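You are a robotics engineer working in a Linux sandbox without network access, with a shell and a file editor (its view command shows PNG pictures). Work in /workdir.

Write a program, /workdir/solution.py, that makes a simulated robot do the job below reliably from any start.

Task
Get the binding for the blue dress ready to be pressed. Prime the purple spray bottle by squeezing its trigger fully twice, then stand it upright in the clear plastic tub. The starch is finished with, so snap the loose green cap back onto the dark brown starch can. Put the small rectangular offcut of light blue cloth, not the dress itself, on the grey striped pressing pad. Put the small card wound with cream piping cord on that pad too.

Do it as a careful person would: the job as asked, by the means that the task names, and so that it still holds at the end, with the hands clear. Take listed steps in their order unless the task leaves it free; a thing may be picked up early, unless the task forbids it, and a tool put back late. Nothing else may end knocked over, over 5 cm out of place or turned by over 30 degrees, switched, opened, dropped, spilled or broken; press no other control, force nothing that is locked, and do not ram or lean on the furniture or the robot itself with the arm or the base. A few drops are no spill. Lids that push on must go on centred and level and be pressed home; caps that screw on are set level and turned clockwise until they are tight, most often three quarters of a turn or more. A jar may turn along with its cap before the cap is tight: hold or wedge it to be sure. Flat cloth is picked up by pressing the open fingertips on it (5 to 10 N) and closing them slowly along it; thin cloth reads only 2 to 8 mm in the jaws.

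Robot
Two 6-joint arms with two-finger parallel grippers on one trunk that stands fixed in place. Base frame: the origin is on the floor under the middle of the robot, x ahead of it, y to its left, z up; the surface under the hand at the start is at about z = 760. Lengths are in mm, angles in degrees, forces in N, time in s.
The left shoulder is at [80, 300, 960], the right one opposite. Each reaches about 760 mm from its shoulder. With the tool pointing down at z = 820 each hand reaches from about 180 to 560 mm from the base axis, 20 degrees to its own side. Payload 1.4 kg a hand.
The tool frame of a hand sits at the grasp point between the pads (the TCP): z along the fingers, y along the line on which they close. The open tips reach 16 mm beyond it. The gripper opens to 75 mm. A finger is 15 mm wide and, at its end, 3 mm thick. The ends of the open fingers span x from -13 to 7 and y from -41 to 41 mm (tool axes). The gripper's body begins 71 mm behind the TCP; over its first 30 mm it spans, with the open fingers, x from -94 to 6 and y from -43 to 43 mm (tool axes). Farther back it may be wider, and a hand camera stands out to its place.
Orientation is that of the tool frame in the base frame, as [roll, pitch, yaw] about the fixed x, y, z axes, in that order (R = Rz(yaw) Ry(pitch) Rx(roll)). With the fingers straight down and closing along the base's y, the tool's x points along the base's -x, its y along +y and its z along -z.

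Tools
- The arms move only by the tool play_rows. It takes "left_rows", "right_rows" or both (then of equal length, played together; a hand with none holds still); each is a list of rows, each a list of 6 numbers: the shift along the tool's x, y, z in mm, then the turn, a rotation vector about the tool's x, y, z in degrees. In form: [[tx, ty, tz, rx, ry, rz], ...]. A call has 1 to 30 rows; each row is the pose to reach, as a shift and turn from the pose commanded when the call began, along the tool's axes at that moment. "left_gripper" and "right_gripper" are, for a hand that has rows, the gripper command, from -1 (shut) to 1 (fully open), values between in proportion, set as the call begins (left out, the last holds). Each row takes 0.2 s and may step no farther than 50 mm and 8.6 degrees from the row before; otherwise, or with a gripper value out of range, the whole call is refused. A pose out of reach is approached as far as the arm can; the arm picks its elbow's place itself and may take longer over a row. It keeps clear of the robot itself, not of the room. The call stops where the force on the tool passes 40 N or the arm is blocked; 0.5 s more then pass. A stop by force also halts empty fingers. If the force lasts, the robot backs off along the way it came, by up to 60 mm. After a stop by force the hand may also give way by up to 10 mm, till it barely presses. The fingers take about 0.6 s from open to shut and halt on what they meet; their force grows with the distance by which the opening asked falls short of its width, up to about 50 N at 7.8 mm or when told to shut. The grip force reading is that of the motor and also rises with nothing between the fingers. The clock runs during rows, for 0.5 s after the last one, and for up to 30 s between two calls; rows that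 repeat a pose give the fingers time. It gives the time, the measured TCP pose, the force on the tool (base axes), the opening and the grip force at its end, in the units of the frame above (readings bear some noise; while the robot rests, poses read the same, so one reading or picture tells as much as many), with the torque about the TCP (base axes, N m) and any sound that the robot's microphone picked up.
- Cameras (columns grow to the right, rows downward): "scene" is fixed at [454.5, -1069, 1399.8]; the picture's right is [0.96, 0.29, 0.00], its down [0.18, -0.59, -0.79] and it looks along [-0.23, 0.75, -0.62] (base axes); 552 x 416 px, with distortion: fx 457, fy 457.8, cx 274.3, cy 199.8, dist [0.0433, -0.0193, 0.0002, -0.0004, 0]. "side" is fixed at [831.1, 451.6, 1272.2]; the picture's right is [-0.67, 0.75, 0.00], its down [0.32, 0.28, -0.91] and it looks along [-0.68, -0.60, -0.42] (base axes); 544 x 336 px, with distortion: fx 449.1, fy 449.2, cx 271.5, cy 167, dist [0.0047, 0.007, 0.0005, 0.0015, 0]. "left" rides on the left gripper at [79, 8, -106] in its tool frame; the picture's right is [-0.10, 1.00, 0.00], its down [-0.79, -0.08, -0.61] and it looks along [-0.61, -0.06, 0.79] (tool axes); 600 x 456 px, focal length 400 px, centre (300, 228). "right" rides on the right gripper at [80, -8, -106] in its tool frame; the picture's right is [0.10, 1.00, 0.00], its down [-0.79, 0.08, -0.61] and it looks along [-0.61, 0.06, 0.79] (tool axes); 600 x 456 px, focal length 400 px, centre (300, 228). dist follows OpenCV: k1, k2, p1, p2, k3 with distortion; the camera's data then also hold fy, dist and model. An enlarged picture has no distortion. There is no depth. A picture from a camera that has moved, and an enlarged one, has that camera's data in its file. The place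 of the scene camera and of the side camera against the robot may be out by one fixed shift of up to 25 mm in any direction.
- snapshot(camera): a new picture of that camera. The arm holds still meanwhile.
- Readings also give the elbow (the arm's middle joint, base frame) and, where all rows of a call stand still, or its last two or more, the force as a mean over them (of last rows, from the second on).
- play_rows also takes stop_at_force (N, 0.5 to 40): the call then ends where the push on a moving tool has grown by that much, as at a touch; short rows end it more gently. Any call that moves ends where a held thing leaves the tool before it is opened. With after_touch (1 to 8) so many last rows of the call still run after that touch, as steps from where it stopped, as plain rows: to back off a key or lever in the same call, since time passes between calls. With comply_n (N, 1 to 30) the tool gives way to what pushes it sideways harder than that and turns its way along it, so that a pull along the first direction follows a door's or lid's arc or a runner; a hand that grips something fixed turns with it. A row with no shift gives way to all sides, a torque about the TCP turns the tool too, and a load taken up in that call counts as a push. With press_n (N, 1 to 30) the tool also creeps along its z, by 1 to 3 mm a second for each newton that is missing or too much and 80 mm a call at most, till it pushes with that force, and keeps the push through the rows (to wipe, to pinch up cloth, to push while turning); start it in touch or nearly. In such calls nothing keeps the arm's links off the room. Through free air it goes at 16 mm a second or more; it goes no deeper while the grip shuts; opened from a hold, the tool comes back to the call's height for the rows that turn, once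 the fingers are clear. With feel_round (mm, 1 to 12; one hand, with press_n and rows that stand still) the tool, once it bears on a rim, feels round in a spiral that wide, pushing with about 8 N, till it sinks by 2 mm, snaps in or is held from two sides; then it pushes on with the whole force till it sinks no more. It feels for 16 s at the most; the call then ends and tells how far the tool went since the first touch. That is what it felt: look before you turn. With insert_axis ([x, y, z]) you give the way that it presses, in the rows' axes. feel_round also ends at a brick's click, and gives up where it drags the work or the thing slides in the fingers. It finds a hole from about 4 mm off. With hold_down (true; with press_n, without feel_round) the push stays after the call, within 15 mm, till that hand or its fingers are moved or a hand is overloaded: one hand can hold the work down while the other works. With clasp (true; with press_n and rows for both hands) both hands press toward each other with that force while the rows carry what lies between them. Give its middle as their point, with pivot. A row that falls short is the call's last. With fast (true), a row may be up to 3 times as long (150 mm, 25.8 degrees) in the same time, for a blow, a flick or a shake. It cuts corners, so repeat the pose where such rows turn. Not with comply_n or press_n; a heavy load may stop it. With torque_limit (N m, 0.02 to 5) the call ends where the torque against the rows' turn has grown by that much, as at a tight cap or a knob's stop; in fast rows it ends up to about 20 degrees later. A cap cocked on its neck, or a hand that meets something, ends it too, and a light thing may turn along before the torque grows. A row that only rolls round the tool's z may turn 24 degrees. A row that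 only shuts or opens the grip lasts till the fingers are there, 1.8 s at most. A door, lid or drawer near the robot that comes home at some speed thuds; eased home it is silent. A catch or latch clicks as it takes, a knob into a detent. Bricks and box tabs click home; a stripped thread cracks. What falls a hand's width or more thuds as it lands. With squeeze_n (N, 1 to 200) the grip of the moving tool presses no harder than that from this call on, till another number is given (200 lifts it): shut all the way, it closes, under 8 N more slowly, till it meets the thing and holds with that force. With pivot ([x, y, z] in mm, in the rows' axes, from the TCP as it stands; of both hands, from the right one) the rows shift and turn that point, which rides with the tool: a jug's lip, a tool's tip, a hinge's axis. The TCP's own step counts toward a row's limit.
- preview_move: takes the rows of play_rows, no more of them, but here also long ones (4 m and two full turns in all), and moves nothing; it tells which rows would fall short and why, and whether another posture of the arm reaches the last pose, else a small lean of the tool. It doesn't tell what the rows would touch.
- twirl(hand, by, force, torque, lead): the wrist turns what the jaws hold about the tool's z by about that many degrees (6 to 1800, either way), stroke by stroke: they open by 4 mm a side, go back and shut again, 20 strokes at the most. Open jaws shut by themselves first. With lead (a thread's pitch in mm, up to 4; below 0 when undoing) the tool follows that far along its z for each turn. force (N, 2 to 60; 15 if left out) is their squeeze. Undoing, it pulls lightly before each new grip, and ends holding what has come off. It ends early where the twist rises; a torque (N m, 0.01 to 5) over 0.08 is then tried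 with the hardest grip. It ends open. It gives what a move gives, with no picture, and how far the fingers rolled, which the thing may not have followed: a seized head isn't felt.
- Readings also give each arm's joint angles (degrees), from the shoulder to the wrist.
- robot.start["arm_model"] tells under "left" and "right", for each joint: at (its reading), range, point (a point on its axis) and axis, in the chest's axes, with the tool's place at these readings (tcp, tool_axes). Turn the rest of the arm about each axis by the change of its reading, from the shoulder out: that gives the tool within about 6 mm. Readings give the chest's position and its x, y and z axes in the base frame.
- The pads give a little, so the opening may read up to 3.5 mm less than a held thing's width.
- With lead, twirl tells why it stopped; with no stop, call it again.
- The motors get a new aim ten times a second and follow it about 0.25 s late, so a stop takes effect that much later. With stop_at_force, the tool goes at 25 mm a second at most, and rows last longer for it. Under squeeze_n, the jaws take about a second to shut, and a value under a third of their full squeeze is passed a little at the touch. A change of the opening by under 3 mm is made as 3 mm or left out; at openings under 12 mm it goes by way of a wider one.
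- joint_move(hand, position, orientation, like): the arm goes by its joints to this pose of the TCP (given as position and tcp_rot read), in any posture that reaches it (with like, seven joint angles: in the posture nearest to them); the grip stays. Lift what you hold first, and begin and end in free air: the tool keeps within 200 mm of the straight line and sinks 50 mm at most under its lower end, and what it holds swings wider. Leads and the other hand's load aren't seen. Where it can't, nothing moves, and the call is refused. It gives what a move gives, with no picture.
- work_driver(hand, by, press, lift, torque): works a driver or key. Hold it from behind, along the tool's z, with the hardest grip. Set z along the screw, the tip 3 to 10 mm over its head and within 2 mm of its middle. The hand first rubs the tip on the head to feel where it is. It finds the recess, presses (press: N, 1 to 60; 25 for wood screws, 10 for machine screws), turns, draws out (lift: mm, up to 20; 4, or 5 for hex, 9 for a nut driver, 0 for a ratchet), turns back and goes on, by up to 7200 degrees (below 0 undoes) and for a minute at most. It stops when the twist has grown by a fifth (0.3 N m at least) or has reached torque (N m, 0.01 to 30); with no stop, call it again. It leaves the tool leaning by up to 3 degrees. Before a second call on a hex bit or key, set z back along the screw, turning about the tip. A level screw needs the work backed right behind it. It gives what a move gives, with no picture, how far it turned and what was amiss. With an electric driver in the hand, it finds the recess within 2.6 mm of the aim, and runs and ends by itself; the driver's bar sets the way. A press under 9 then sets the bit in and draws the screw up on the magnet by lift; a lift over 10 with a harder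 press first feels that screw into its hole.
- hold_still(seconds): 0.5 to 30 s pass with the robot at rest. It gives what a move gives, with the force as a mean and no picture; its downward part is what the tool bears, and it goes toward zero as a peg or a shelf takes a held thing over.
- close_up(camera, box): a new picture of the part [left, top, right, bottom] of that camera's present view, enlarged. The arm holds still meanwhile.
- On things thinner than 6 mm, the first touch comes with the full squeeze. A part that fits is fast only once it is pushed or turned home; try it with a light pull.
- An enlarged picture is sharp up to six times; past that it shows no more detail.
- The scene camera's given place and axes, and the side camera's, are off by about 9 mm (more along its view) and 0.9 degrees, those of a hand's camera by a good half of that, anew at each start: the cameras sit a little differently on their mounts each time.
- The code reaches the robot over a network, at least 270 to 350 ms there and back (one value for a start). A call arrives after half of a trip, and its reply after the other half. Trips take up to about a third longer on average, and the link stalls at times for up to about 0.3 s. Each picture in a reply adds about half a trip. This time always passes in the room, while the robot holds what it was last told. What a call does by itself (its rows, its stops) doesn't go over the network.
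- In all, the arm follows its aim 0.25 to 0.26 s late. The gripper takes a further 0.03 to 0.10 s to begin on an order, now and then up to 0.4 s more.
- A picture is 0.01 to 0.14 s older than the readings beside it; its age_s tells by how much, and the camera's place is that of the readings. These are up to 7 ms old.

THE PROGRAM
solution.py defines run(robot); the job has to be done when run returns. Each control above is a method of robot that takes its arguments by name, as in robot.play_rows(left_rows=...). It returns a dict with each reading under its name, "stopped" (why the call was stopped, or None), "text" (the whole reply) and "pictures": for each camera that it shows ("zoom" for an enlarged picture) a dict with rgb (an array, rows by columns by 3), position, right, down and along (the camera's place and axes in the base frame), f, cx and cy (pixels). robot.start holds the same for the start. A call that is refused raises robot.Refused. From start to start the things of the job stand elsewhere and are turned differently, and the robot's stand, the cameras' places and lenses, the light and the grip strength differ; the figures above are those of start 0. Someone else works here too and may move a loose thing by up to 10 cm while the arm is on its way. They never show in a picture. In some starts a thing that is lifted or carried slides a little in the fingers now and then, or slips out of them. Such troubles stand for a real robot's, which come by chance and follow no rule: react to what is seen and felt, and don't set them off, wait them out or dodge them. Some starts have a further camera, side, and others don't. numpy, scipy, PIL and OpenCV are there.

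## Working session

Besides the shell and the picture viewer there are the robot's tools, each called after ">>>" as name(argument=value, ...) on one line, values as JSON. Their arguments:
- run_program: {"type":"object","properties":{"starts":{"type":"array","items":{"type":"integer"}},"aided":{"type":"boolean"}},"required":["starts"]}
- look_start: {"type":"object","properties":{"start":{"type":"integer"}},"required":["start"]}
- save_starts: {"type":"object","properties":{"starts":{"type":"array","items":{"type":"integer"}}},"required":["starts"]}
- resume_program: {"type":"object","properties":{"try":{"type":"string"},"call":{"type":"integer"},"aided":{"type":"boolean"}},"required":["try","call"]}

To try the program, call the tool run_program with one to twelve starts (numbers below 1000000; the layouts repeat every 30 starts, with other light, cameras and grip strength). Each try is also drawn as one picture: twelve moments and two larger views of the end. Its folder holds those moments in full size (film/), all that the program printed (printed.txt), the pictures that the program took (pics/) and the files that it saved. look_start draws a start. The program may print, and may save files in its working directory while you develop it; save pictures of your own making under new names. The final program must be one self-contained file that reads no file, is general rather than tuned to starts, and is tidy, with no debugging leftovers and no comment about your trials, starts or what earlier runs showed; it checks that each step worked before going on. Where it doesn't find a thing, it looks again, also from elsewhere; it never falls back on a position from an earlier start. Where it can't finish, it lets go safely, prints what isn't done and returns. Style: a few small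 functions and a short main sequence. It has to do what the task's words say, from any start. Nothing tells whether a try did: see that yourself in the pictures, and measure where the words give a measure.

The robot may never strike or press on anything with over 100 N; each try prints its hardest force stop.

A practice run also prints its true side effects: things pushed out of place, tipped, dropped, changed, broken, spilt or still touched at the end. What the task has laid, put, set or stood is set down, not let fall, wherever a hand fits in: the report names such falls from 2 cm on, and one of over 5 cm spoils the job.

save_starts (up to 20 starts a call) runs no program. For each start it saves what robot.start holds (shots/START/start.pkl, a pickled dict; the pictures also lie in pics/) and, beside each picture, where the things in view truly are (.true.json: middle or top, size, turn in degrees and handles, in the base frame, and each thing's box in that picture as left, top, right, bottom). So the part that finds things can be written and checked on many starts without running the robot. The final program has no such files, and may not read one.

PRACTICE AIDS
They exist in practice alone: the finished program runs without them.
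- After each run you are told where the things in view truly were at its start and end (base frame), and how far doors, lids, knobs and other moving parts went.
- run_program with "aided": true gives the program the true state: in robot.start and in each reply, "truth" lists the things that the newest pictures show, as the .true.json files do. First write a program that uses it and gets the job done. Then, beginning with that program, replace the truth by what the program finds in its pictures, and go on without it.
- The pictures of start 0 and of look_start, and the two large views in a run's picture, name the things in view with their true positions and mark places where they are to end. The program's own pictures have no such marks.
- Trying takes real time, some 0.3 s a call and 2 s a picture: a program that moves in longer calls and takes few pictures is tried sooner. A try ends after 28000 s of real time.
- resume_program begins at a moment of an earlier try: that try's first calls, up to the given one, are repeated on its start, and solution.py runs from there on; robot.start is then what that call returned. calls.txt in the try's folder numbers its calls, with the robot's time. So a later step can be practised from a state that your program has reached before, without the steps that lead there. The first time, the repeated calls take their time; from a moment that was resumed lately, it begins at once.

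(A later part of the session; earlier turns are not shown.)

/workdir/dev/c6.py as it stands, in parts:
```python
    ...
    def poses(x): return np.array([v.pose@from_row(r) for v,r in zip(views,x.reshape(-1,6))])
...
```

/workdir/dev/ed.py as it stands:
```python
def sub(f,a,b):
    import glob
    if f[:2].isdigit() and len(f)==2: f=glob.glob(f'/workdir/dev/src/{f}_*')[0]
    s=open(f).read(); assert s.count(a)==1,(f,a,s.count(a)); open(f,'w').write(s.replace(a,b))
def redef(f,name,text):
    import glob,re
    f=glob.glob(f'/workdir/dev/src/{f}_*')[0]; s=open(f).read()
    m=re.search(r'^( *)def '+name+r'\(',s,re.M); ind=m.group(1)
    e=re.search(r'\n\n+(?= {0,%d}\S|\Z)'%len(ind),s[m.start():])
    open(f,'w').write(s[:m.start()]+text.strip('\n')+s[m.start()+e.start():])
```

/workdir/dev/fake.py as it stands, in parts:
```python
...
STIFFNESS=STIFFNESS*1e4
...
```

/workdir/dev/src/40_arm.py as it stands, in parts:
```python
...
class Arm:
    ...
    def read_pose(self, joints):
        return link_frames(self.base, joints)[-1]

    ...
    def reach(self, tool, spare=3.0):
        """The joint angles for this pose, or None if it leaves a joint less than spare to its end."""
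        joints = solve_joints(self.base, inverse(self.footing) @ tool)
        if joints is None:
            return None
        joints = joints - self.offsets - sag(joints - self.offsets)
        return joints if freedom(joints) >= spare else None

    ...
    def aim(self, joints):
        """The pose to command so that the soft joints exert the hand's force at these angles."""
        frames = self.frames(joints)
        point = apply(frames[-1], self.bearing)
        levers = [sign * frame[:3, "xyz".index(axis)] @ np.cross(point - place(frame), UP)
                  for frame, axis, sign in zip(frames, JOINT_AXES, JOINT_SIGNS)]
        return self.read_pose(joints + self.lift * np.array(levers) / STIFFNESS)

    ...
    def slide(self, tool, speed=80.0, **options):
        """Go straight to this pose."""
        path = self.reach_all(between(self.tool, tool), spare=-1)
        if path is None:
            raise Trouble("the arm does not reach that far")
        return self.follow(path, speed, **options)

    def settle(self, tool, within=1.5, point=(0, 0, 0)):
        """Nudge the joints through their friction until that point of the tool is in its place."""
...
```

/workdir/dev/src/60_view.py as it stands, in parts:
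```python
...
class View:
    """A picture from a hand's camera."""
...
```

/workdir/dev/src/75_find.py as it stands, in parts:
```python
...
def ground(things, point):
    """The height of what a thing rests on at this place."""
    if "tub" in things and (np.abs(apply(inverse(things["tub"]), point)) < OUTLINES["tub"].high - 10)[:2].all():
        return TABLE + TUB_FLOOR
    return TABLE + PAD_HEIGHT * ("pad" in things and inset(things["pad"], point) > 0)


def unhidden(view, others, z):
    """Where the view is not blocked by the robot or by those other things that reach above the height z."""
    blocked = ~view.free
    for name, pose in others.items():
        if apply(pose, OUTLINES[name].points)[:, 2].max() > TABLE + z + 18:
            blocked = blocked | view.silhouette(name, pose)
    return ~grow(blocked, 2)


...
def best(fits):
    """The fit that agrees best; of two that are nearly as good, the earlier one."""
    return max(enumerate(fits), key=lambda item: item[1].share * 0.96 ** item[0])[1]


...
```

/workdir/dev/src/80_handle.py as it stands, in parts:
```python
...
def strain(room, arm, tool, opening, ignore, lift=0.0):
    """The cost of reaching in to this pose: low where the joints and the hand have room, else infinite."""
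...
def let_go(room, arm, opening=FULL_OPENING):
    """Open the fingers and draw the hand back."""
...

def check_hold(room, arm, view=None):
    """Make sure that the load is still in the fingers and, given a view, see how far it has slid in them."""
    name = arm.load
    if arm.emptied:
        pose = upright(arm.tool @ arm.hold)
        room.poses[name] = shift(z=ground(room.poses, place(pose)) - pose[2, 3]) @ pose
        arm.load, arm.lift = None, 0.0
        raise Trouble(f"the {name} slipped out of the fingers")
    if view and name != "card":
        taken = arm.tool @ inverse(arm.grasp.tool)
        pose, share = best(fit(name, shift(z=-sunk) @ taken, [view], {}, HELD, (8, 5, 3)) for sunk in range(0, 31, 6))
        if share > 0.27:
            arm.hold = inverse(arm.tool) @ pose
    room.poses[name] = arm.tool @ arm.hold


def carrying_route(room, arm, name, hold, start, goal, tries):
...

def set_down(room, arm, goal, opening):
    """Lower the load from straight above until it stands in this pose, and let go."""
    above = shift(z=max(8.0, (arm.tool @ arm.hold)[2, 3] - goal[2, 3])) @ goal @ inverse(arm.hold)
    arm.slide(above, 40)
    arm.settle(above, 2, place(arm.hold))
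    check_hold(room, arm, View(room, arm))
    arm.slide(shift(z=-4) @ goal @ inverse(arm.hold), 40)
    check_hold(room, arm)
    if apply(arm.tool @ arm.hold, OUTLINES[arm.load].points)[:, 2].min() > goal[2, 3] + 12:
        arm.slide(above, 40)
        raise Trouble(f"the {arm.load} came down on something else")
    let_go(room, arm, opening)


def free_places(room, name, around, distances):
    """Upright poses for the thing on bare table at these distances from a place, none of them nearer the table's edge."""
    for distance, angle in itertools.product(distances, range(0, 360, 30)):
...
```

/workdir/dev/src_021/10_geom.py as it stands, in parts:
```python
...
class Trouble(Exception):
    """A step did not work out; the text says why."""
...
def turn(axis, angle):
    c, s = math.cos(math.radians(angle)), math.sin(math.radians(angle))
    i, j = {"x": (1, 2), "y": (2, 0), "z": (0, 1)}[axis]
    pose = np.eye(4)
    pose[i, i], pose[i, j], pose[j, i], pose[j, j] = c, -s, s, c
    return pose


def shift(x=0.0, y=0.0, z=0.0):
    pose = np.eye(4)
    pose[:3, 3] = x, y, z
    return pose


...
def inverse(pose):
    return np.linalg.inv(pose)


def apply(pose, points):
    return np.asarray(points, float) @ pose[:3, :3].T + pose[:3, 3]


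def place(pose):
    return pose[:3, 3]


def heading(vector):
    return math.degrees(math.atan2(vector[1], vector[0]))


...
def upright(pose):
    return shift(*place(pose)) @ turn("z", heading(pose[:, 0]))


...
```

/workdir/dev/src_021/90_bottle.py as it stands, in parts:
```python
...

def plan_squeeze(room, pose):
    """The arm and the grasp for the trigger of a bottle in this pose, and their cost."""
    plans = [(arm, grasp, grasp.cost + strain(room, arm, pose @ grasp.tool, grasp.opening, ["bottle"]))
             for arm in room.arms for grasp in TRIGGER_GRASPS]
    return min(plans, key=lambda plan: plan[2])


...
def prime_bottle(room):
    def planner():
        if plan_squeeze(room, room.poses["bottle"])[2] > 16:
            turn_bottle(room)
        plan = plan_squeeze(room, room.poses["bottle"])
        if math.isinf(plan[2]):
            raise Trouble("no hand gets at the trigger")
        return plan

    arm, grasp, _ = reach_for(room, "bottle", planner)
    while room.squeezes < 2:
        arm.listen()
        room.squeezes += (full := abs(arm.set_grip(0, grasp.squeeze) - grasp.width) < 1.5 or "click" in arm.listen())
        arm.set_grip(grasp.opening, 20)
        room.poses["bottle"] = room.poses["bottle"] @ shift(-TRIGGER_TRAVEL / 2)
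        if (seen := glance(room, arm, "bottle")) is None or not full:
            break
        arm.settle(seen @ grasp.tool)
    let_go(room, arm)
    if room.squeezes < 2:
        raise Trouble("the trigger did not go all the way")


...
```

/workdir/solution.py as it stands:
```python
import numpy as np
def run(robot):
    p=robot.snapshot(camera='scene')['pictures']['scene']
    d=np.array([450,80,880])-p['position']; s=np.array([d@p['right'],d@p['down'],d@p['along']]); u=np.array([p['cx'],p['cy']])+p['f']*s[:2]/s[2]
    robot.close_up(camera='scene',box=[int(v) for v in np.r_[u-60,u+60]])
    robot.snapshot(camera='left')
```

View /workdir/view/s.png

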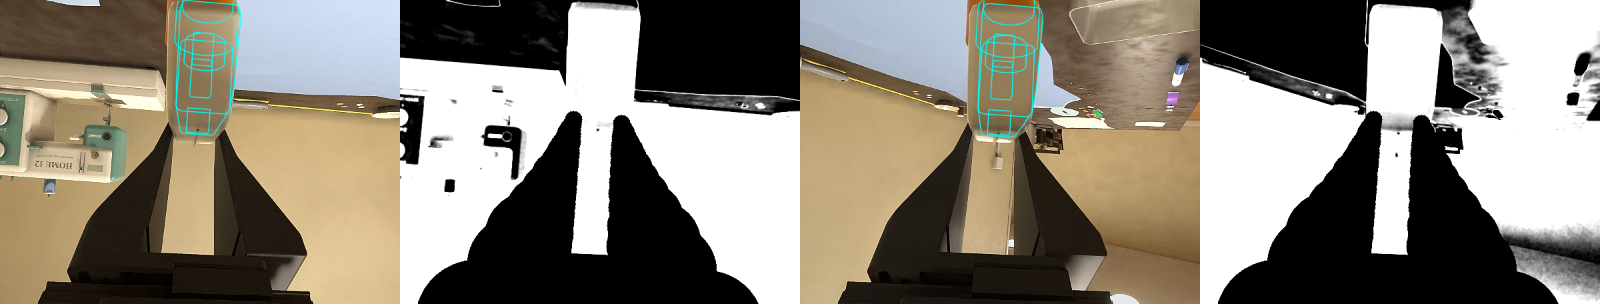

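```bash
cd /workdir/dev && grep -l "out of reach" /workdir/runs/0{15,17,19,21,24}*/log.txt; cat > e3.py <<'E'
from ed import *
sub('40','''        return self.read_pose(joints + self.lift * np.array(levers) / STIFFNESS)''','''        return self.read_pose(np.clip(joints + self.lift * np.array(levers) / STIFFNESS, JOINT_LOW + 0.5, JOINT_HIGH - 0.5))''')
redef('80','check_hold','''
def check_hold(room, arm, view=None):
    """Make sure that the load is still in the fingers and, given a view, see how far it has slid in them."""
    name = arm.load
    if arm.emptied:
        room.poses[name] = grounded(room.poses, arm.tool @ arm.hold)
        arm.load, arm.lift = None, 0.0
        raise Trouble(f"the {name} slipped out of the fingers")
    if view and name != "card":
        taken = arm.tool @ inverse(arm.grasp.tool)
        fits = [fit(name, shift(z=-sunk) @ taken, [view], {}, HELD, (8, 5, 3)) for sunk in range(0, 31, 6)]
        pose, share = best(fits)
        if share > min(0.27, 0.1 + 2 * fits[0].share):
            arm.hold = inverse(arm.tool) @ pose
    room.poses[name] = arm.tool @ arm.hold
''')
sub('75','''def unhidden(''','''def grounded(things, pose):
    """That pose, set upright on what is below it."""
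    return shift(z=ground(things, place(pose)) - pose[2, 3]) @ upright(pose)


def unhidden(''')
redef('80','set_down','''
def set_down(room, arm, goal, opening):
    """Lower the load from straight above until it stands in this pose, and let go."""
    name = arm.load
    above = shift(z=max(8.0, room.poses[name][2, 3] - goal[2, 3])) @ goal @ inverse(arm.hold)
    arm.slide(above, 40)
    arm.settle(above, 2, place(arm.hold))
    check_hold(room, arm, View(room, arm))
    arm.slide(shift(z=-4) @ goal @ inverse(arm.hold), 40)
    check_hold(room, arm)
    if apply(room.poses[name], OUTLINES[name].points)[:, 2].min() > goal[2, 3] + SAG_ROOM[name] + 12:
        arm.slide(above, 40)
        raise Trouble(f"the {name} came down on something else")
    let_go(room, arm, opening)
    room.poses[name] = grounded(room.poses, room.poses[name])
''')
sub('90','''def plan_squeeze(room, pose):
    """The arm and the grasp for the trigger of a bottle in this pose, and their cost."""
    plans = [(arm, grasp, grasp.cost + strain(room, arm, pose @ grasp.tool, grasp.opening, ["bottle"]))
             for arm in room.arms for grasp in TRIGGER_GRASPS]
    return min(plans, key=lambda plan: plan[2])
''','''def out_from_under(tool):
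    """The pose with the fingers drawn out from under the bottle's head without lifting it."""
    return shift(*apply(turn("z", heading(tool[:, 2])), (-34, 0, -4))) @ tool


def plan_squeeze(room, pose):
    """The arm and the grasp for the trigger of a bottle in this pose, and their cost."""
    def cost(arm, grasp):
        tool = pose @ grasp.tool
        cramped = arm.reach(tool, spare=10) is None
        return grasp.cost + 10 * cramped + max(strain(room, arm, stop, grasp.opening, ["bottle"])
                                               for stop in (tool, out_from_under(tool)))

    return min(((arm, grasp, cost(arm, grasp)) for arm in room.arms for grasp in TRIGGER_GRASPS), key=lambda plan: plan[2])
''')
sub('90','''    let_go(room, arm)
    if room''','''    arm.slide(out_from_under(arm.tool), 40)
    let_go(room, arm)
    if room''')
E
cp -r src src_024; cat pf.sh; bash pf.sh prime_bottle > before.txt; python e3.py; bash pf.sh prime_bottle stow_bottle > after.txt; paste -d'|' before.txt after.txt
```

```text
/workdir/runs/024_start152/log.txt
export OMP_NUM_THREADS=1 OPENBLAS_NUM_THREADS=1
python fake.py "range(0,15)" "$@" > /tmp/a.txt 2>&1 & python fake.py "range(15,30)" "$@" > /tmp/b.txt 2>&1; wait; cat /tmp/a.txt /tmp/b.txt
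0 botR57/g35/f26 0s|0 botR20/g40/f40 h18 botR57/g40/f31 botR40/g40/f46 h88 2s
1 botL57/g40/f31 0s|1 botL57/g40/f31 botL30/g40/f51 h88 2s
2 botR50/g40/f56 h18 botL65/g40/f18 1s|2 botR50/g40/f56 h18 botL65/g40/f18 botL40/g40/f58 h88 3s
3 botL30/g40/f38 h18 botL65/g33/f18 1s|3 botL30/g40/f38 h18 botL65/g40/f18 botL30/g40/f47 h88 3s
4 botL30/g40/f49 h18 botL65/g40/f23 1s|4 botL40/g40/f66 h18 botR65/g40/f12 botL40/g40/f42 h88 3s
5 botR40/g40/f38 h18 botR65/g40/f13 1s|5 botR50/g40/f54 h18 botL65/g40/f11 botL40/g40/f57 h88 3s
6 botR40/g40/f49 h18 botR65/g33/f14 1s|6 botR40/g40/f49 h18 botR65/g35/f14 botR60/g40/f61 h88 2s
7 botL57/g40/f9 0s|7 botL30/g40/f44 h18 botL57/g40/f27 botL30/g40/f47 h88 2s
8 botL30/g40/f43 h18 botL65/g33/f22 1s|8 botL30/g40/f43 h18 botL65/g40/f22 botL30/g40/f48 h88 3s
9 botL30/g40/f43 h18 botL65/g40/f20 0s|9 botL30/g40/f43 h18 botL65/g40/f11 botL40/g40/f53 h88 3s
10 botL30/g40/f51 h18 botL65/g34/f20 1s|10 botL30/g40/f51 h18 botL65/g40/f20 botL30/g40/f46 h88 3s
11 botR60/g40/f32 h18 botL65/g40/f18 1s|11 botR60/g40/f32 h18 botL65/g40/f18 botL40/g40/f58 h88 2s
12 botL30/g40/f49 h18 botL65/g36/f23 0s|12 botL30/g40/f49 h18 botL65/g40/f23 botL30/g40/f46 h88 2s
13 botL50/g40/f40 h18 botL65/g36/f13 1s|13 botR50/g40/f39 h18 botL65/g24/f12 botL40/g40/f47 h88 3s
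14 botL65/g40/f21 0s|14 botL65/g40/f21 botL30/g40/f45 h88 2s
15 botL65/g38/f23 0s|15 botL57/g40/f31 botL30/g40/f50 h88 2s
16 botL57/g40/f31 0s|16 botL57/g40/f31 botL30/g40/f50 h88 2s
17 botL30/g40/f49 h18 botL57/g40/f31 0s|17 botL30/g40/f49 h18 botL57/g40/f12 botL30/g40/f45 h88 2s
18 botR61/g40/f49 h18 botL65/g39/f21 1s|18 botR61/g40/f49 h18 botL57/g40/f22 botL40/g40/f57 h88 2s
19 botL57/g40/f30 0s|19 botL30/g40/f43 h18 botL65/g40/f13 botL30/g40/f43 h88 2s
20 botL40/g40/f37 h18 botL65/g40/f19 1s|20 botL40/g40/f37 h18 botL65/g40/f19 botL40/g40/f58 h88 3s
21 botL40/g40/f41 h18 botL65/g33/f11 0s|21 botL40/g40/f41 h18 botL65/g40/f11 botL30/g40/f43 h88 2s
22 botL30/g40/f48 h18 botL65/g29/f23 0s|22 botL30/g40/f48 h18 botL65/g40/f10 botL30/g40/f46 h88 3s
23 botR50/g40/f40 h18 botL65/g40/f19 1s|23 botR50/g40/f40 h18 botL65/g40/f19 botL30/g40/f45 h88 3s
24 botL30/g40/f45 h18 botL65/g40/f18 0s|24 botL30/g40/f45 h18 botL65/g40/f18 botL30/g40/f44 h88 2s
25 botR50/g40/f43 h18 botL65/g38/f11 1s|25 botR50/g40/f43 h18 botL65/g40/f11 botL30/g40/f44 h88 2s
26 botL40/g40/f48 h18 botL65/g40/f18 1s|26 botL40/g40/f48 h18 botL57/g40/f13 botL50/g40/f58 h88 4s
27 botL65/g40/f13 0s|27 botL65/g40/f13 botL40/g40/f52 h88 2s
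28 botL30/g40/f49 h18 botL65/g33/f23 0s|28 botL30/g40/f49 h18 botL57/g40/f27 botL30/g40/f47 h88 2s
29 botR50/g40/f73 h18 botL65/g40/f23 1s|29 botR30/g40/f41 h18 botR57/g40/f12 botL40/g40/f44 h88 2s
```

```bash
cd /workdir/dev; ls; ls src; wc -l src/*; cat mk.py; cat x_dbg.py
```

```text
after.txt
ba0.py
ba_005_start11.pkl
ba_005_start3.pkl
ba_005_start4.pkl
before.txt
c1.py
c2.py
c3.py
c4.py
c5.py
c6.py
c7.py
c8.py
cal.pkl
card_glances.pkl
cl.py
common.py
e1.py
e2.py
e3.py
ed.py
f1.py
f2.py
f3.py
fake.py
fit0.py
g1.py
g2.py
g3.py
g4.py
g5.py
g6.py
g7.py
k1.py
k2.py
k3.py
k4.py
kin.py
kin0.py
lg.sh
lib.py
lt.sh
m.pkl
m1.py
mc.py
mc1.txt
mc2.txt
mk.py
p1.py
p2.py
pf.sh
r1.py
s1.py
src
src_017
src_019
src_021
src_024
st.py
t1.py
t2.py
t3.py
t4.py
t5.py
top.py
true_cams.pkl
true_mounts.pkl
u1.py
u2.py
u3.py
u4.py
u5.py
u6.py
v1.py
v2.py
v3.py
v4.py
v5.py
v6.py
x_aid.py
x_dbg.py
x_sq.py
x_survey.py
x_t.py
10_geom.py
20_shapes.py
30_kin.py
40_arm.py
50_plan.py
60_view.py
70_calib.py
75_find.py
78_look.py
80_handle.py
90_bottle.py
92_cap.py
94_pad.py
99_main.py
   95 src/10_geom.py
   97 src/20_shapes.py
   92 src/30_kin.py
  179 src/40_arm.py
  122 src/50_plan.py
  107 src/60_view.py
   71 src/70_calib.py
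  212 src/75_find.py
  103 src/78_look.py
  236 src/80_handle.py
   76 src/90_bottle.py
   54 src/92_cap.py
   97 src/94_pad.py
   83 src/99_main.py
 1624 total
import sys,glob,pickle,numpy as np
src=''.join(open(f).read() for f in sorted(glob.glob('/workdir/dev/src/*.py')))
args=[a for a in sys.argv[1:] if a!='cache']
if args:
    C={}
    if 'cache' in sys.argv:
        for f in sorted(glob.glob('/workdir/runs/*/survey.pkl')):
            if f.split('/')[-2][:3]>'014': C.update(pickle.load(open(f,'rb')))
    src+='\nCAL='+repr(C)+'\n'+''.join(open('/workdir/dev/'+f).read() for f in args)
open('/workdir/solution.py','w').write(src.rstrip()+'\n'); compile(src,'s','exec')
import pickle,traceback,time,functools
np.set_printoptions(precision=1,suppress=True,linewidth=190)
LOG=[];VIEWS=[];ROOM=[];TRUE={}
def say(*a): print(f"{max(x.reply['clock'] for x in ROOM[0].arms):.0f}" if ROOM else '',*a,file=open('log.txt','a'))
def pp(P): return f"{place(P)} y{heading(P[:,0]):.0f} l{lean(P):.1f}"
def note(r):
    for t in r.get('truth',[]):
        if 'centre' in t: TRUE[t['name']]=t
def zoom(room,X,half=130):
    p=room.robot.start['pictures']['scene']; s=apply(inverse(camera_pose(p)),X); u=np.array([p['cx'],p['cy']])+p['f']*s[:2]/s[2]; h=p['f']*half/s[2]
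    note(room.robot.close_up(camera='scene',box=[int(v) for v in np.clip(np.r_[u-h,u+h],0,[551,415]*2)]))
def hook(owner,name,after):
    f=owner[name] if isinstance(owner,dict) else getattr(owner,name)
    @functools.wraps(f)
    def g(*a,**k):
        try: r=f(*a,**k)
        except Trouble as e:
            if not hasattr(e,'said'): e.said=1; say('TROUBLE in',name,e)
            raise
        after(r,*a,**k); return r
    owner.__setitem__(name,g) if isinstance(owner,dict) else setattr(owner,name,g)
G=globals()
def _play(r,self,commands,o):
    LOG.append(dict(hand=self.name,cmd=self.command,known=self.command_known,q=self.motors,tool=self.tool,o=o,r={k:v for k,v in self.reply.items() if k!='truth'}))
    if not r: say('  stop',self.name,self.reply['stopped'][:110])
    for l in self.reply['text'].split('\n'):
        if not l.startswith(('clock','left_','right_','chest','stopped')) and l.strip() and 'joints allow' not in l and 'stops so far' not in l: say('  ',l[:120])
hook(Arm,'call',_play); hook(Room,'__init__',lambda r,self,robot:ROOM.append(self))
hook(View,'__init__',lambda r,self,room,arm,picture=None:VIEWS.append(dict(hand=arm.name,pose=self.pose,joints=self.joints,tool=arm.tool,cast=arm.cast,free=np.packbits(self.free),png=cv2.imencode('.png',self.rgb)[1],poses=dict(room.poses),offcut=room.offcut,load=arm.load,hold=arm.hold,opening=arm.opening)))
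LAST={}
hook(G,'best',lambda r,*a,**k:LAST.update(fit=r))
hook(G,'glance',lambda r,room,arm,name,view=None:say(f'v{len(VIEWS)-1} glance',arm.name,name,r is not None,*((pp(LAST['fit'][0]),round(LAST['fit'][1],2)) if name!='offcut' else ())))
hook(G,'spot',lambda r,room,name,views,*a:say(f'v{len(VIEWS)-1} spot',name,len(views),r,round(LAST['fit'][1],2),'' if not r else pp(room.poses[name]) if name!='offcut' else f'{room.offcut.mean(0)} {len(room.offcut)*16}'))
hook(G,'check_hold',lambda r,room,arm,look=None:say(f'v{len(VIEWS)-1} hold',arm.load,arm.opening,place(arm.hold),pp(room.poses[arm.load]),round(LAST['fit'][1],2) if look else ''))
hook(G,'plan_move',lambda r,room,name,*a,**k:say('plan',name,r[0].name,'tilt',round(180-lean(r[2]@r[1].tool)),r[0].reach(room.poses[name]@r[1].tool).round(),pp(r[2])))
hook(Arm,'set_grip',lambda r,self,opening,squeeze=200:(opening==0 and r>1) and say('  grip',r,self.reading('grip_force')))
hook(Arm,'press',lambda r,self,f,j=None:f and say('  press',f,'' if j is None else place(self.tool)-place(self.frames(j)[-1]),self.reading('contact_force'),self.opening))
for n in ('carry','set_down','reach_for','pick_up','locate'): hook(G,n,lambda *a,**k:None)
hook(G,'plan_pinch',lambda r,room:say('pinch',r[0].name,pp(r[1]),pp(r[2])))
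hook(G,'achieve',lambda r,room,step,*a:say('##',step.__name__,r))
_pc=press_cap
def press_cap(arm,seat):
    if TRUE:
        View(ROOM[0],arm); R=turn('z',-heading(arm.tool[:,0]))[:3,:3]
        say('TRUE cap-seat',R@(np.array(TRUE['starch can cap']['centre'])-TRUE['starch can']['centre']-(0,0,61)),'belief',R@(place(arm.tool@arm.hold)-place(seat)),'hold',R@(place(arm.tool@arm.hold)-place(arm.tool@inverse(arm.grasp.tool))),{k:v for k,v in TRUE['starch can cap'].items() if k not in('name','centre','size','yaw','box')})
    return _pc(arm,seat)
_survey=survey
def survey(room):
    c=CAL.get(round(float(room.robot.start['pictures']['scene']['position'][0]),1))
    if c:
        for a,e in zip(room.arms,c['arms']): a.offsets,a.mount,a.footing,a.cast=map(np.array,e)
        room.poses={k:np.array(p) for k,p in c['poses'].items()}; room.offcut=np.array(c['offcut']); room.floor=TABLE; room.desk=near_edge(room.poses['pad'])
    else:
        _survey(room)
        pickle.dump({round(float(room.robot.start['pictures']['scene']['position'][0]),1):dict(arms=[[x.round(6).tolist() for x in (a.offsets,a.mount,a.footing,a.cast)] for a in room.arms],poses={k:p.round(6).tolist() for k,p in room.poses.items()},offcut=room.offcut.tolist())},open('survey.pkl','wb'))
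_run=G.get('run')
def run(robot):
    note(robot.start); _snap=robot.snapshot
    class R:
        def __getattr__(s,n): return getattr(r0,n)
        def snapshot(s,**k): r=_snap(**k); note(r); return r
    r0,robot=robot,R()
    try:
        if 'trial' in G: room=Room(robot); survey(room); trial(room)
        else: _run(robot)
    except Exception: say(traceback.format_exc()[-700:])
    say('end; cpu',round(time.process_time())); pickle.dump(LOG,open('log.pkl','wb')); pickle.dump(VIEWS,open('views.pkl','wb'))
```

```bash
cd /workdir/dev; cat src/10* src/20* src/30* src/40*
```

```text
"""Get the binding ready to be pressed: prime and stow the spray bottle, cap the starch can,
and put the offcut and the card of cord on the pressing pad.

Lengths are in mm, angles in degrees, poses are 4 x 4 matrices in the base frame.
"""
import contextlib
import itertools
import math
from collections import namedtuple

import cv2
import numpy as np
from scipy.optimize import least_squares
from scipy.spatial import ConvexHull
from scipy.spatial.distance import cdist
from scipy.spatial.transform import Rotation

TABLE = 760.0
UP = np.array([0.0, 0.0, 1.0])


class Trouble(Exception):
    """A step did not work out; the text says why."""


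class Blocked(Trouble):
    """There is no room for a hand round a thing."""


# ---------------------------------------------------------------- geometry

def turn(axis, angle):
    c, s = math.cos(math.radians(angle)), math.sin(math.radians(angle))
    i, j = {"x": (1, 2), "y": (2, 0), "z": (0, 1)}[axis]
    pose = np.eye(4)
    pose[i, i], pose[i, j], pose[j, i], pose[j, j] = c, -s, s, c
    return pose


def shift(x=0.0, y=0.0, z=0.0):
    pose = np.eye(4)
    pose[:3, 3] = x, y, z
    return pose


def from_row(row):
    pose = shift(*row[:3])
    pose[:3, :3] = cv2.Rodrigues(np.radians(np.asarray(row[3:], float)))[0]
    return pose


def to_row(pose):
    return np.r_[pose[:3, 3], Rotation.from_matrix(pose[:3, :3]).as_rotvec(degrees=True)]


def inverse(pose):
    return np.linalg.inv(pose)


def apply(pose, points):
    return np.asarray(points, float) @ pose[:3, :3].T + pose[:3, 3]


def place(pose):
    return pose[:3, 3]


def heading(vector):
    return math.degrees(math.atan2(vector[1], vector[0]))


def lean(pose):
    """The angle between a pose's z axis and the vertical."""
    return math.degrees(math.acos(np.clip(pose[2, 2], -1, 1)))


def upright(pose):
    return shift(*place(pose)) @ turn("z", heading(pose[:, 0]))


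def length(vector):
    return np.linalg.norm(vector, axis=-1)


def wrap(angle, period=360):
    return (angle + period / 2) % period - period / 2


def between(start, end, step=12.0, angle=4.0):
    """Poses along the straight way from start to end, the end included."""
    row = to_row(inverse(start) @ end)
    count = max(1, math.ceil(max(length(row[:3]) / step, length(row[3:]) / angle)))
    return [start @ from_row(row * k / count) for k in range(1, count + 1)]


# ---------------------------------------------------------------- shapes of the things

def rings(*levels):
    """Points on level ellipses, each given as (height, radius) or (height, radius x, radius y)."""
    a = np.linspace(0, 2 * np.pi, 20, endpoint=False)
    return np.vstack([np.c_[r[0] * np.cos(a), r[-1] * np.sin(a), z + 0 * a] for z, *r in levels])


def slab(outline, width, radius=1.0):
    """Points on an outline in x and z that is given a width in y and then padded all round by the radius."""
    ways = np.array([way for way in itertools.product((-1, 0, 1), repeat=3) if any(way)])
    return np.vstack([(x, side * width / 2, z) + radius * way / length(way)
                      for x, z in outline for side in (-1, 1) for way in ways if way[1] * side >= 0])


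def box(xs, ys, zs):
    return np.array(list(itertools.product(xs, ys, zs)), float)


def rounded(z, half_x, half_y, radius):
    """Points on a level rectangle with round corners."""
    a = np.radians([corner + k for corner in (0, 90, 180, 270) for k in (1, 30, 60, 89)])
    return np.c_[np.sign(np.cos(a)) * (half_x - radius) + radius * np.cos(a),
                 np.sign(np.sin(a)) * (half_y - radius) + radius * np.sin(a), z + 0 * a]


def spheres(points, radius):
    points = np.atleast_2d(points)
    return np.c_[points, np.full(len(points), float(radius))]


class Part:
    """A convex piece of one colour."""

    def __init__(self, colour, points):
        hull = ConvexHull(points)
        self.colour, self.points = colour, points[hull.vertices]
        self.planes = np.unique(hull.equations.round(4), axis=0)
        self.low, self.high = points.min(0), points.max(0)

    def gap(self, balls):
        """The least distance to these spheres; below zero where they cut into the part."""
        points, radii = balls[:, :3], balls[:, 3]
        rough = length(np.maximum(0, np.maximum(self.low - points, points - self.high))) - radii
        near = rough < 40
        if not near.any():
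            return 40.0
        exact = (points[near] @ self.planes[:, :3].T + self.planes[:, 3]).max(1) - radii[near]
        return float(np.where(rough[near] > -radii[near], np.maximum(exact, rough[near]), exact).min())

    def entry(self, eye, points):
        """At what share of the way from the eye to each point a line of sight enters the part; infinite if never."""
        outside = self.planes[:, :3] @ eye + self.planes[:, 3] + 0.3
        nearing = (eye - points) @ self.planes[:, :3].T + 1e-9
        enter = np.where(nearing > 0, outside / nearing, 0).max(1)
        leave = np.where(nearing < 0, outside / nearing, np.inf).min(1)
        return np.where(enter < leave, enter, np.inf)


# Each thing's origin is the middle of its foot. The bottle's nozzle points along its -x.
SHAPES = {
    "bottle": [Part("purple", rings((0, 28.4, 20.9), (5, 32.2, 23.8), (58, 32.2, 23.8), (75, 27.2, 20.8), (116, 13.4))),
               Part("purple", rings((116, 13.4), (140, 13.4))),
               Part("orange", rings((140, 16.2), (158, 16.2))),
               Part("orange", rings((158, 10.6), (169, 10.6))),
               Part("white", slab([(-41, 182.4), (-41, 199.4), (22, 196.8), (19.4, 168.6), (-8, 172.5)], 18.8, 2.4)),
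               Part("white", slab([(22, 196.8), (30.2, 189), (37, 163.7), (35, 160.6), (19.4, 168.6)], 18.8, 2.4)),
               Part("orange", box((-57, -43), (-7.6, 7.6), (184, 199))),
               Part("orange", slab([(-40, 176), (-31.5, 176), (-40, 152), (-45.5, 152)], 11.7)),
               Part("orange", slab([(-45.5, 152), (-40, 152), (-39, 134.2), (-42.5, 134.2)], 11.7))],
    "can": [Part("brown", rings((0, 25.7), (82, 25.7))),
            Part("green", rings((82, 25.7), (96.5, 25.7))),
            Part(None, rings((96.5, 25.7), (107.5, 20))),
            Part("bright", rings((108, 20.5), (113, 7))),
            Part(None, rings((113, 7), (125, 5))),
            Part("bright", rings((125, 5.5), (136, 5.5)))],
    "cap": [Part("green", rings((0, 22.5), (34, 22.5)))],
    "card": [Part("cream", np.vstack([box((-35, 35), (-24, 24), (14, 16)), box((-29, 29), (-30, 30), (11, 19)),
                                      box((-29, 29), (-20, 20), (3, 27)), box((-29, 29), (-7, 7), (0, 30))]))],
    "tub": [Part("pale", np.vstack([rounded(0, 58, 38, 10), rounded(50, 65, 45, 13)]))],
    "pad": [Part("pale", box((-180, 180), (-145, 145), (0, 21)))],
}
OUTLINES = {name: Part(None, box(*zip(np.min([p.low for p in parts], 0), np.max([p.high for p in parts], 0))))
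            for name, parts in SHAPES.items()}
SKINS = {name: spheres(np.vstack([(p.points + np.roll(p.points, k, 0)) / 2 for p in parts for k in (0, 20)]), 0)
         for name, parts in SHAPES.items()}
PAD_HEIGHT, TUB_FLOOR, CAP_SEAT = 21.0, 4.0, 106.0
ROUND = ("can", "cap")
SAG_ROOM = {"bottle": 22, "cap": 15, "card": 0}  # kept free below a carried thing, as it may sink in the fingers
WEIGHTS = {"bottle": 3.0, "cap": 0.1, "card": 0.3}
CROSSBAR = Part(None, box((-60, 185), (-425, 425), (835, 895)))


def middle(name, pose):
    return apply(pose, (0, 0, OUTLINES[name].high[2] / 2))


# ---------------------------------------------------------------- the arms' build

FINGERS_DOWN = np.diag([-1.0, 1.0, -1.0, 1.0])
JOINT_LOW = np.array([-120, -60, -64, -178, -88, -118.0])
JOINT_HIGH = np.array([120, 118, 85, -2, 88, 118.0])
JOINT_AXES = ("z", "y", "y", "y", "x", "z")
JOINT_SIGNS = (1, 1, 1, 1, -1, -1)
LINKS = ((20, 0, 0), (0, 0, 264), (245, 0, 60), (0, 0, -74), (0, 0, 0), (-44, 0, -166.3))
PARKED = np.array([0, -42, 24, -10, 0, 0.0])
FRICTION_LAG = np.array([0.25, 0.55, 0.35, 0.45, 0.35, 0.3])
STIFFNESS = np.array([80, 80, 80, 10, 10, 10]) * 1000 * math.pi / 180  # N mm per degree
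BACKLASH = np.array([0.15, 0, 0, 0, 0.07, 0.06])
FULL_OPENING = 75.0
ON_TIPS = shift(-7, 0, -15.5)  # the tool, seen from the lowest edge of its fingertips
# A finger's sections: tool z, how far it extends towards -x, and its thickness.
FINGER = np.array([(15.5, -4.5, 2.5), (0, -18, 6), (-16, -32, 10), (-39, -56, 19), (-50, -76, 25),
                   (-56, -94, 28), (-72, -94, 28)])


def link_frames(base, joints):
    """The frame after each joint, and last the tool's."""
    frames, frame = [], shift(*base)
    for axis, sign, angle, link in zip(JOINT_AXES, JOINT_SIGNS, joints, LINKS):
        frames.append(frame @ turn(axis, sign * angle))
        frame = frames[-1] @ shift(*link)
    return frames + [frame @ FINGERS_DOWN]


def solve_joints(base, tool, stretch=False):
    """The elbow-up joint angles for a tool pose, or None beyond the arm's length."""
    wrist = tool @ FINGERS_DOWN @ shift(44, 0, 166.3)
    x, y, z = place(wrist) - base
    swing = heading((x, y))
    m = turn("z", -swing) @ wrist
    pitch = math.atan2(m[0, 2], m[2, 2])
    out, up = math.hypot(x, y) - 20 + 74 * math.sin(pitch), z + 74 * math.cos(pitch)
    span, upper, fore = math.hypot(out, up), 264.0, math.hypot(245, 60)
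    if not (stretch or 60 < span < upper + fore):
        return None
    span = min(span, upper + fore - 1e-6)
    shoulder = math.atan2(out, up) - math.acos((upper ** 2 + span ** 2 - fore ** 2) / (2 * upper * span))
    forearm = math.atan2(out - upper * math.sin(shoulder), up - upper * math.cos(shoulder)) - math.atan2(245, 60)
    return np.r_[swing, np.degrees([shoulder, forearm - shoulder, pitch - forearm,
                                    math.asin(np.clip(m[1, 2], -1, 1)), -math.atan2(m[1, 0], m[1, 1])])]


def freedom(joints):
    """How far the nearest joint is from the end of its range."""
    return min((joints - JOINT_LOW).min(), (JOINT_HIGH - joints).min())


def sag(joints):
    """How far the arm's weight bends the joints beyond their readings."""
    return np.array([0, 0.35, 0, -0.6, -0.25, 0]) * np.sin(np.radians([0, joints[1], 0, joints[1:4].sum(), joints[4], 0]))


def finger_spheres():
    found = []
    for z in (15, 11, 7, 3, -1, -6, -11, -17, -24, -32, -41, -51, -62):
        back, thick = (np.interp(-z, -FINGER[:, 0], FINGER[:, k]) for k in (1, 2))
        r = thick / 2
        found += [(x, r, z, r) for x in np.linspace(7 - r, back + 1.3 * r, 2 + int((7 - back) / (4 + r)))]
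    return np.array(found)


FINGER_SPHERES = finger_spheres()
PALM_SPHERES = np.vstack([spheres(box((-83, -57, -31, -5), (-33, -11, 11, 33), (-80,)), 14),
                          spheres(box((-44,), (0,), (-105, -130, -160, -185)), 32), spheres((-82, 0, -100), 18)])
CAMERA_SPHERES = np.vstack([spheres(box(range(0, 80, 15), (0,), (-125,)), 12),
                            spheres(box((88,), (-8, 8), (-122,)), 18)])
CROSSBAR_SPHERES = spheres(box(range(-35, 170, 28), range(-400, 401, 25), (870,)), 25)


def hand_spheres(opening):
    """Spheres (x, y, z, radius) that fill the hand, in the tool frame."""
    finger = FINGER_SPHERES + (0, opening / 2, 0, 0)
    return np.vstack([finger, finger * (1, -1, 1, 1), PALM_SPHERES, CAMERA_SPHERES])


def moved(pose, balls):
    return np.c_[apply(pose, balls[:, :3]), balls[:, 3]]


def sphere_gap(these, those):
    return float((cdist(these[:, :3], those[:, :3]) - these[:, None, 3] - those[:, 3]).min())


def pointing(yaw, tilt, roll=0.0):
    """Fingers down, tilted away from the camera's side towards the heading yaw."""
    return turn("z", yaw) @ turn("y", -tilt) @ turn("x", roll) @ FINGERS_DOWN


# ---------------------------------------------------------------- moving an arm

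class Arm:
    """One arm. Joint angles are those that the motors read; poses are where the hand truly is."""

    def __init__(self, robot, name):
        self.robot, self.name = robot, name
        self.side = 1 if name == "left" else -1
        self.base = np.array([60.0, 300.0 * self.side, 960.0])
        self.footing, self.offsets, self.slack = np.eye(4), np.zeros(6), np.zeros(6)
        at, m = robot.start["arm_model"][name]["at"], -self.side
        self.motors = np.array([m * at[0], at[1], at[3] - 90, at[4] - 90, m * (at[5] - 90), m * at[6]])
        self.sounds = ""
        self.take_in(robot.start)
        self.command = self.read_pose(self.motors)
        self.command_known = False
        self.given_mount = inverse(self.command) @ camera_pose(robot.start["pictures"][name])
        self.mount, self.cast = self.given_mount, np.float32([-0.05, 0.1, 5.1])
        self.load, self.grasp, self.hold, self.origin, self.held_at = None, None, None, None, 0.0
        self.lift, self.bearing = 0.0, np.zeros(3)  # the upward force that the hand exerts, and where on the tool
        self.bulks = {}

    def reading(self, what):
        return np.array(self.reply[f"{self.name}_{what}"], float)

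    def read_pose(self, joints):
        return link_frames(self.base, joints)[-1]

    def frames(self, joints):
        return self.footing @ link_frames(self.base, joints + self.offsets + sag(joints))

    def take_in(self, reply):
        """Note a reply's readings, and on which side of its backlash each joint now stands."""
        self.reply, before = reply, self.motors
        pose = shift(*self.reading("position"))
        pose[:3, :3] = Rotation.from_euler("xyz", self.reading("tcp_rot"), degrees=True).as_matrix()
        self.motors = solve_joints(self.base, pose, stretch=True)
        self.slack = np.clip(self.slack + before - self.motors, -BACKLASH, BACKLASH)
        self.joints = self.motors + self.slack
        self.sounds += reply.get("heard") or ""
        return not reply.get("stopped")

    @property
    def tool(self):
        return self.frames(self.joints)[-1]

    @property
    def opening(self):
        return float(self.reading("grip_width"))

    @property
    def emptied(self):
        """Whether the load has left the fingers."""
        return self.opening < self.held_at / 2 or "left the tool" in (self.reply["stopped"] or "")

    def listen(self):
        """What was heard during this arm's moves since this was last asked."""
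        sounds, self.sounds = self.sounds, ""
        return sounds

    def reach(self, tool, spare=3.0):
        """The joint angles for this pose, or None if it leaves a joint less than spare to its end."""
        joints = solve_joints(self.base, inverse(self.footing) @ tool)
        if joints is None:
            return None
        joints = joints - self.offsets - sag(joints - self.offsets)
        return joints if freedom(joints) >= spare else None

    def reach_all(self, tools, spare=3.0):
        path = []
        for tool in tools:
            path.append(self.reach(tool, spare))
            if path[-1] is None or np.abs(path[-1] - path[max(0, len(path) - 2)]).max() > 45:
                return None
        return path

    def body(self, joints, opening):
        """Spheres that fill the hand, the wrist, and the links up to the wrist."""
        f = self.frames(joints)
        shoulder, elbow, wrist = (place(frame) for frame in f[1:4])
        links = np.vstack([spheres([self.base - 45 * UP, shoulder], 48),
                           spheres(np.linspace(shoulder, elbow, 7), 38),
                           spheres(np.linspace(apply(f[2], (0, 0, 50)), apply(f[2], (195, 0, 60)), 6), 38)])
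        motors = spheres([wrist, apply(f[3], (68, 0, -70))], 44)
        return moved(f[-1], hand_spheres(opening)), motors, links

    def bulk(self, parked):
        """A few spheres that cover the whole arm, parked or as it stands."""
        key = "parked" if parked else self.reply["clock"]
        if key not in self.bulks:
            hand, motors, links = self.body(PARKED if parked else self.joints, FULL_OPENING)
            tips = hand[[0, len(FINGER_SPHERES)]] + (0, 0, 0, 20)
            self.bulks[key] = np.vstack([hand[hand[:, 3] > 9], tips, motors, links])
        return self.bulks[key]

    def aim(self, joints):
        """The pose to command so that the soft joints exert the hand's force at these angles."""
        frames = self.frames(joints)
        point = apply(frames[-1], self.bearing)
        levers = [sign * frame[:3, "xyz".index(axis)] @ np.cross(point - place(frame), UP)
                  for frame, axis, sign in zip(frames, JOINT_AXES, JOINT_SIGNS)]
        return self.read_pose(np.clip(joints + self.lift * np.array(levers) / STIFFNESS, JOINT_LOW + 0.5, JOINT_HIGH - 0.5))

    def play(self, poses, **options):
        """Command these poses, one a row and more where a step is too long; False if stopped."""
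        poses = [pose for a, b in zip([self.command] + poses, poses) for pose in between(a, b, 48, 8.2)]
        return all(self.call(poses[k:k + 30], options) for k in range(0, len(poses), 30))

    def call(self, commands, options):
        rows = [to_row(inverse(self.command) @ pose).round(3).tolist() for pose in commands]
        if not self.take_in(self.robot.play_rows(**{f"{self.name}_rows": rows}, **options)):
            line = [p for a, b in zip([self.command] + commands, commands) for p in between(a, b, 0.5)]
            commands = [min(line, key=lambda pose: length(place(pose) - self.reading("position")))]
            self.command_known = False
        self.command = commands[-1]
        return not self.reply["stopped"]

    def resync(self):
        """In free air, command the present pose outright, so that rows start from a known one."""
        if self.command_known:
            return
        q, m = self.motors, -self.side
        pose = self.read_pose(q)
        try:
            reply = self.robot.joint_move(
                hand=self.name, position=place(pose).tolist(),
                orientation=Rotation.from_matrix(pose[:3, :3]).as_euler("xyz", degrees=True).tolist(),
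                like=[float(a) for a in (m * q[0], q[1], 0, q[2] + 90, q[3] + 90, m * q[4] + 90, m * q[5])])
            self.command, self.command_known = pose, self.take_in(reply)
        except self.robot.Refused:
            pass

    def follow(self, path, speed=200.0, **options):
        """Go through these joint angles, leading each joint by its friction; False if stopped."""
        path = np.array([self.joints] + list(path))
        poses = [self.read_pose(q) for q in path]
        steps = np.array([to_row(inverse(a) @ b) for a, b in zip(poses, poses[1:])])
        way = np.r_[0, np.cumsum(np.maximum(length(steps[:, :3]), 6 * length(steps[:, 3:])) + 1e-6)]
        count = math.ceil(way[-1] / (0.2 * speed)) + 2
        pace = np.minimum(1, np.minimum(np.arange(count) + 1, count - np.arange(count)) / 3)
        marks = np.r_[0, np.cumsum(pace)] / pace.sum() * way[-1]
        commands = []
        for mark in marks[1:]:
            q, behind = (np.array([np.interp(s, way, angles) for angles in path.T]) for s in (mark, mark - 8))
            commands.append(self.aim(q + FRICTION_LAG * np.tanh((q - behind) / 0.15)))
        return self.play(commands, **options)

    def slide(self, tool, speed=80.0, **options):
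        """Go straight to this pose."""
        path = self.reach_all(between(self.tool, tool), spare=-1)
        if path is None:
            raise Trouble("the arm does not reach that far")
        return self.follow(path, speed, **options)

    def settle(self, tool, within=1.5, point=(0, 0, 0)):
        """Nudge the joints through their friction until that point of the tool is in its place."""
        goal, extra = self.reach(tool, spare=-1), np.zeros(6)
        if goal is None:
            raise Trouble("the arm does not reach that far")
        for _ in range(5):
            miss = goal - self.joints
            if length(apply(self.tool, point) - apply(tool, point)) < within and np.abs(miss).max() < 0.8:
                return
            self.play([self.aim(goal + 0.5 * FRICTION_LAG * np.tanh(miss / 0.1) + extra)] * 2)
            extra += 0.8 * (goal - self.joints)

    def press(self, force, joints=None):
        """Come to press down with this force, staying at these joint angles or else at the present ones."""
        commands = []
        for self.lift in np.linspace(self.lift, -force, 4)[1:]:
            commands.append(self.aim(self.joints if joints is None else joints))
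        return self.play(commands)

    def set_grip(self, opening, squeeze=200):
        """Move the fingers and return the opening at which they stop."""
        self.play([self.command] * 2, squeeze_n=squeeze, **{f"{self.name}_gripper": 2 * opening / FULL_OPENING - 1})
        return self.opening
```

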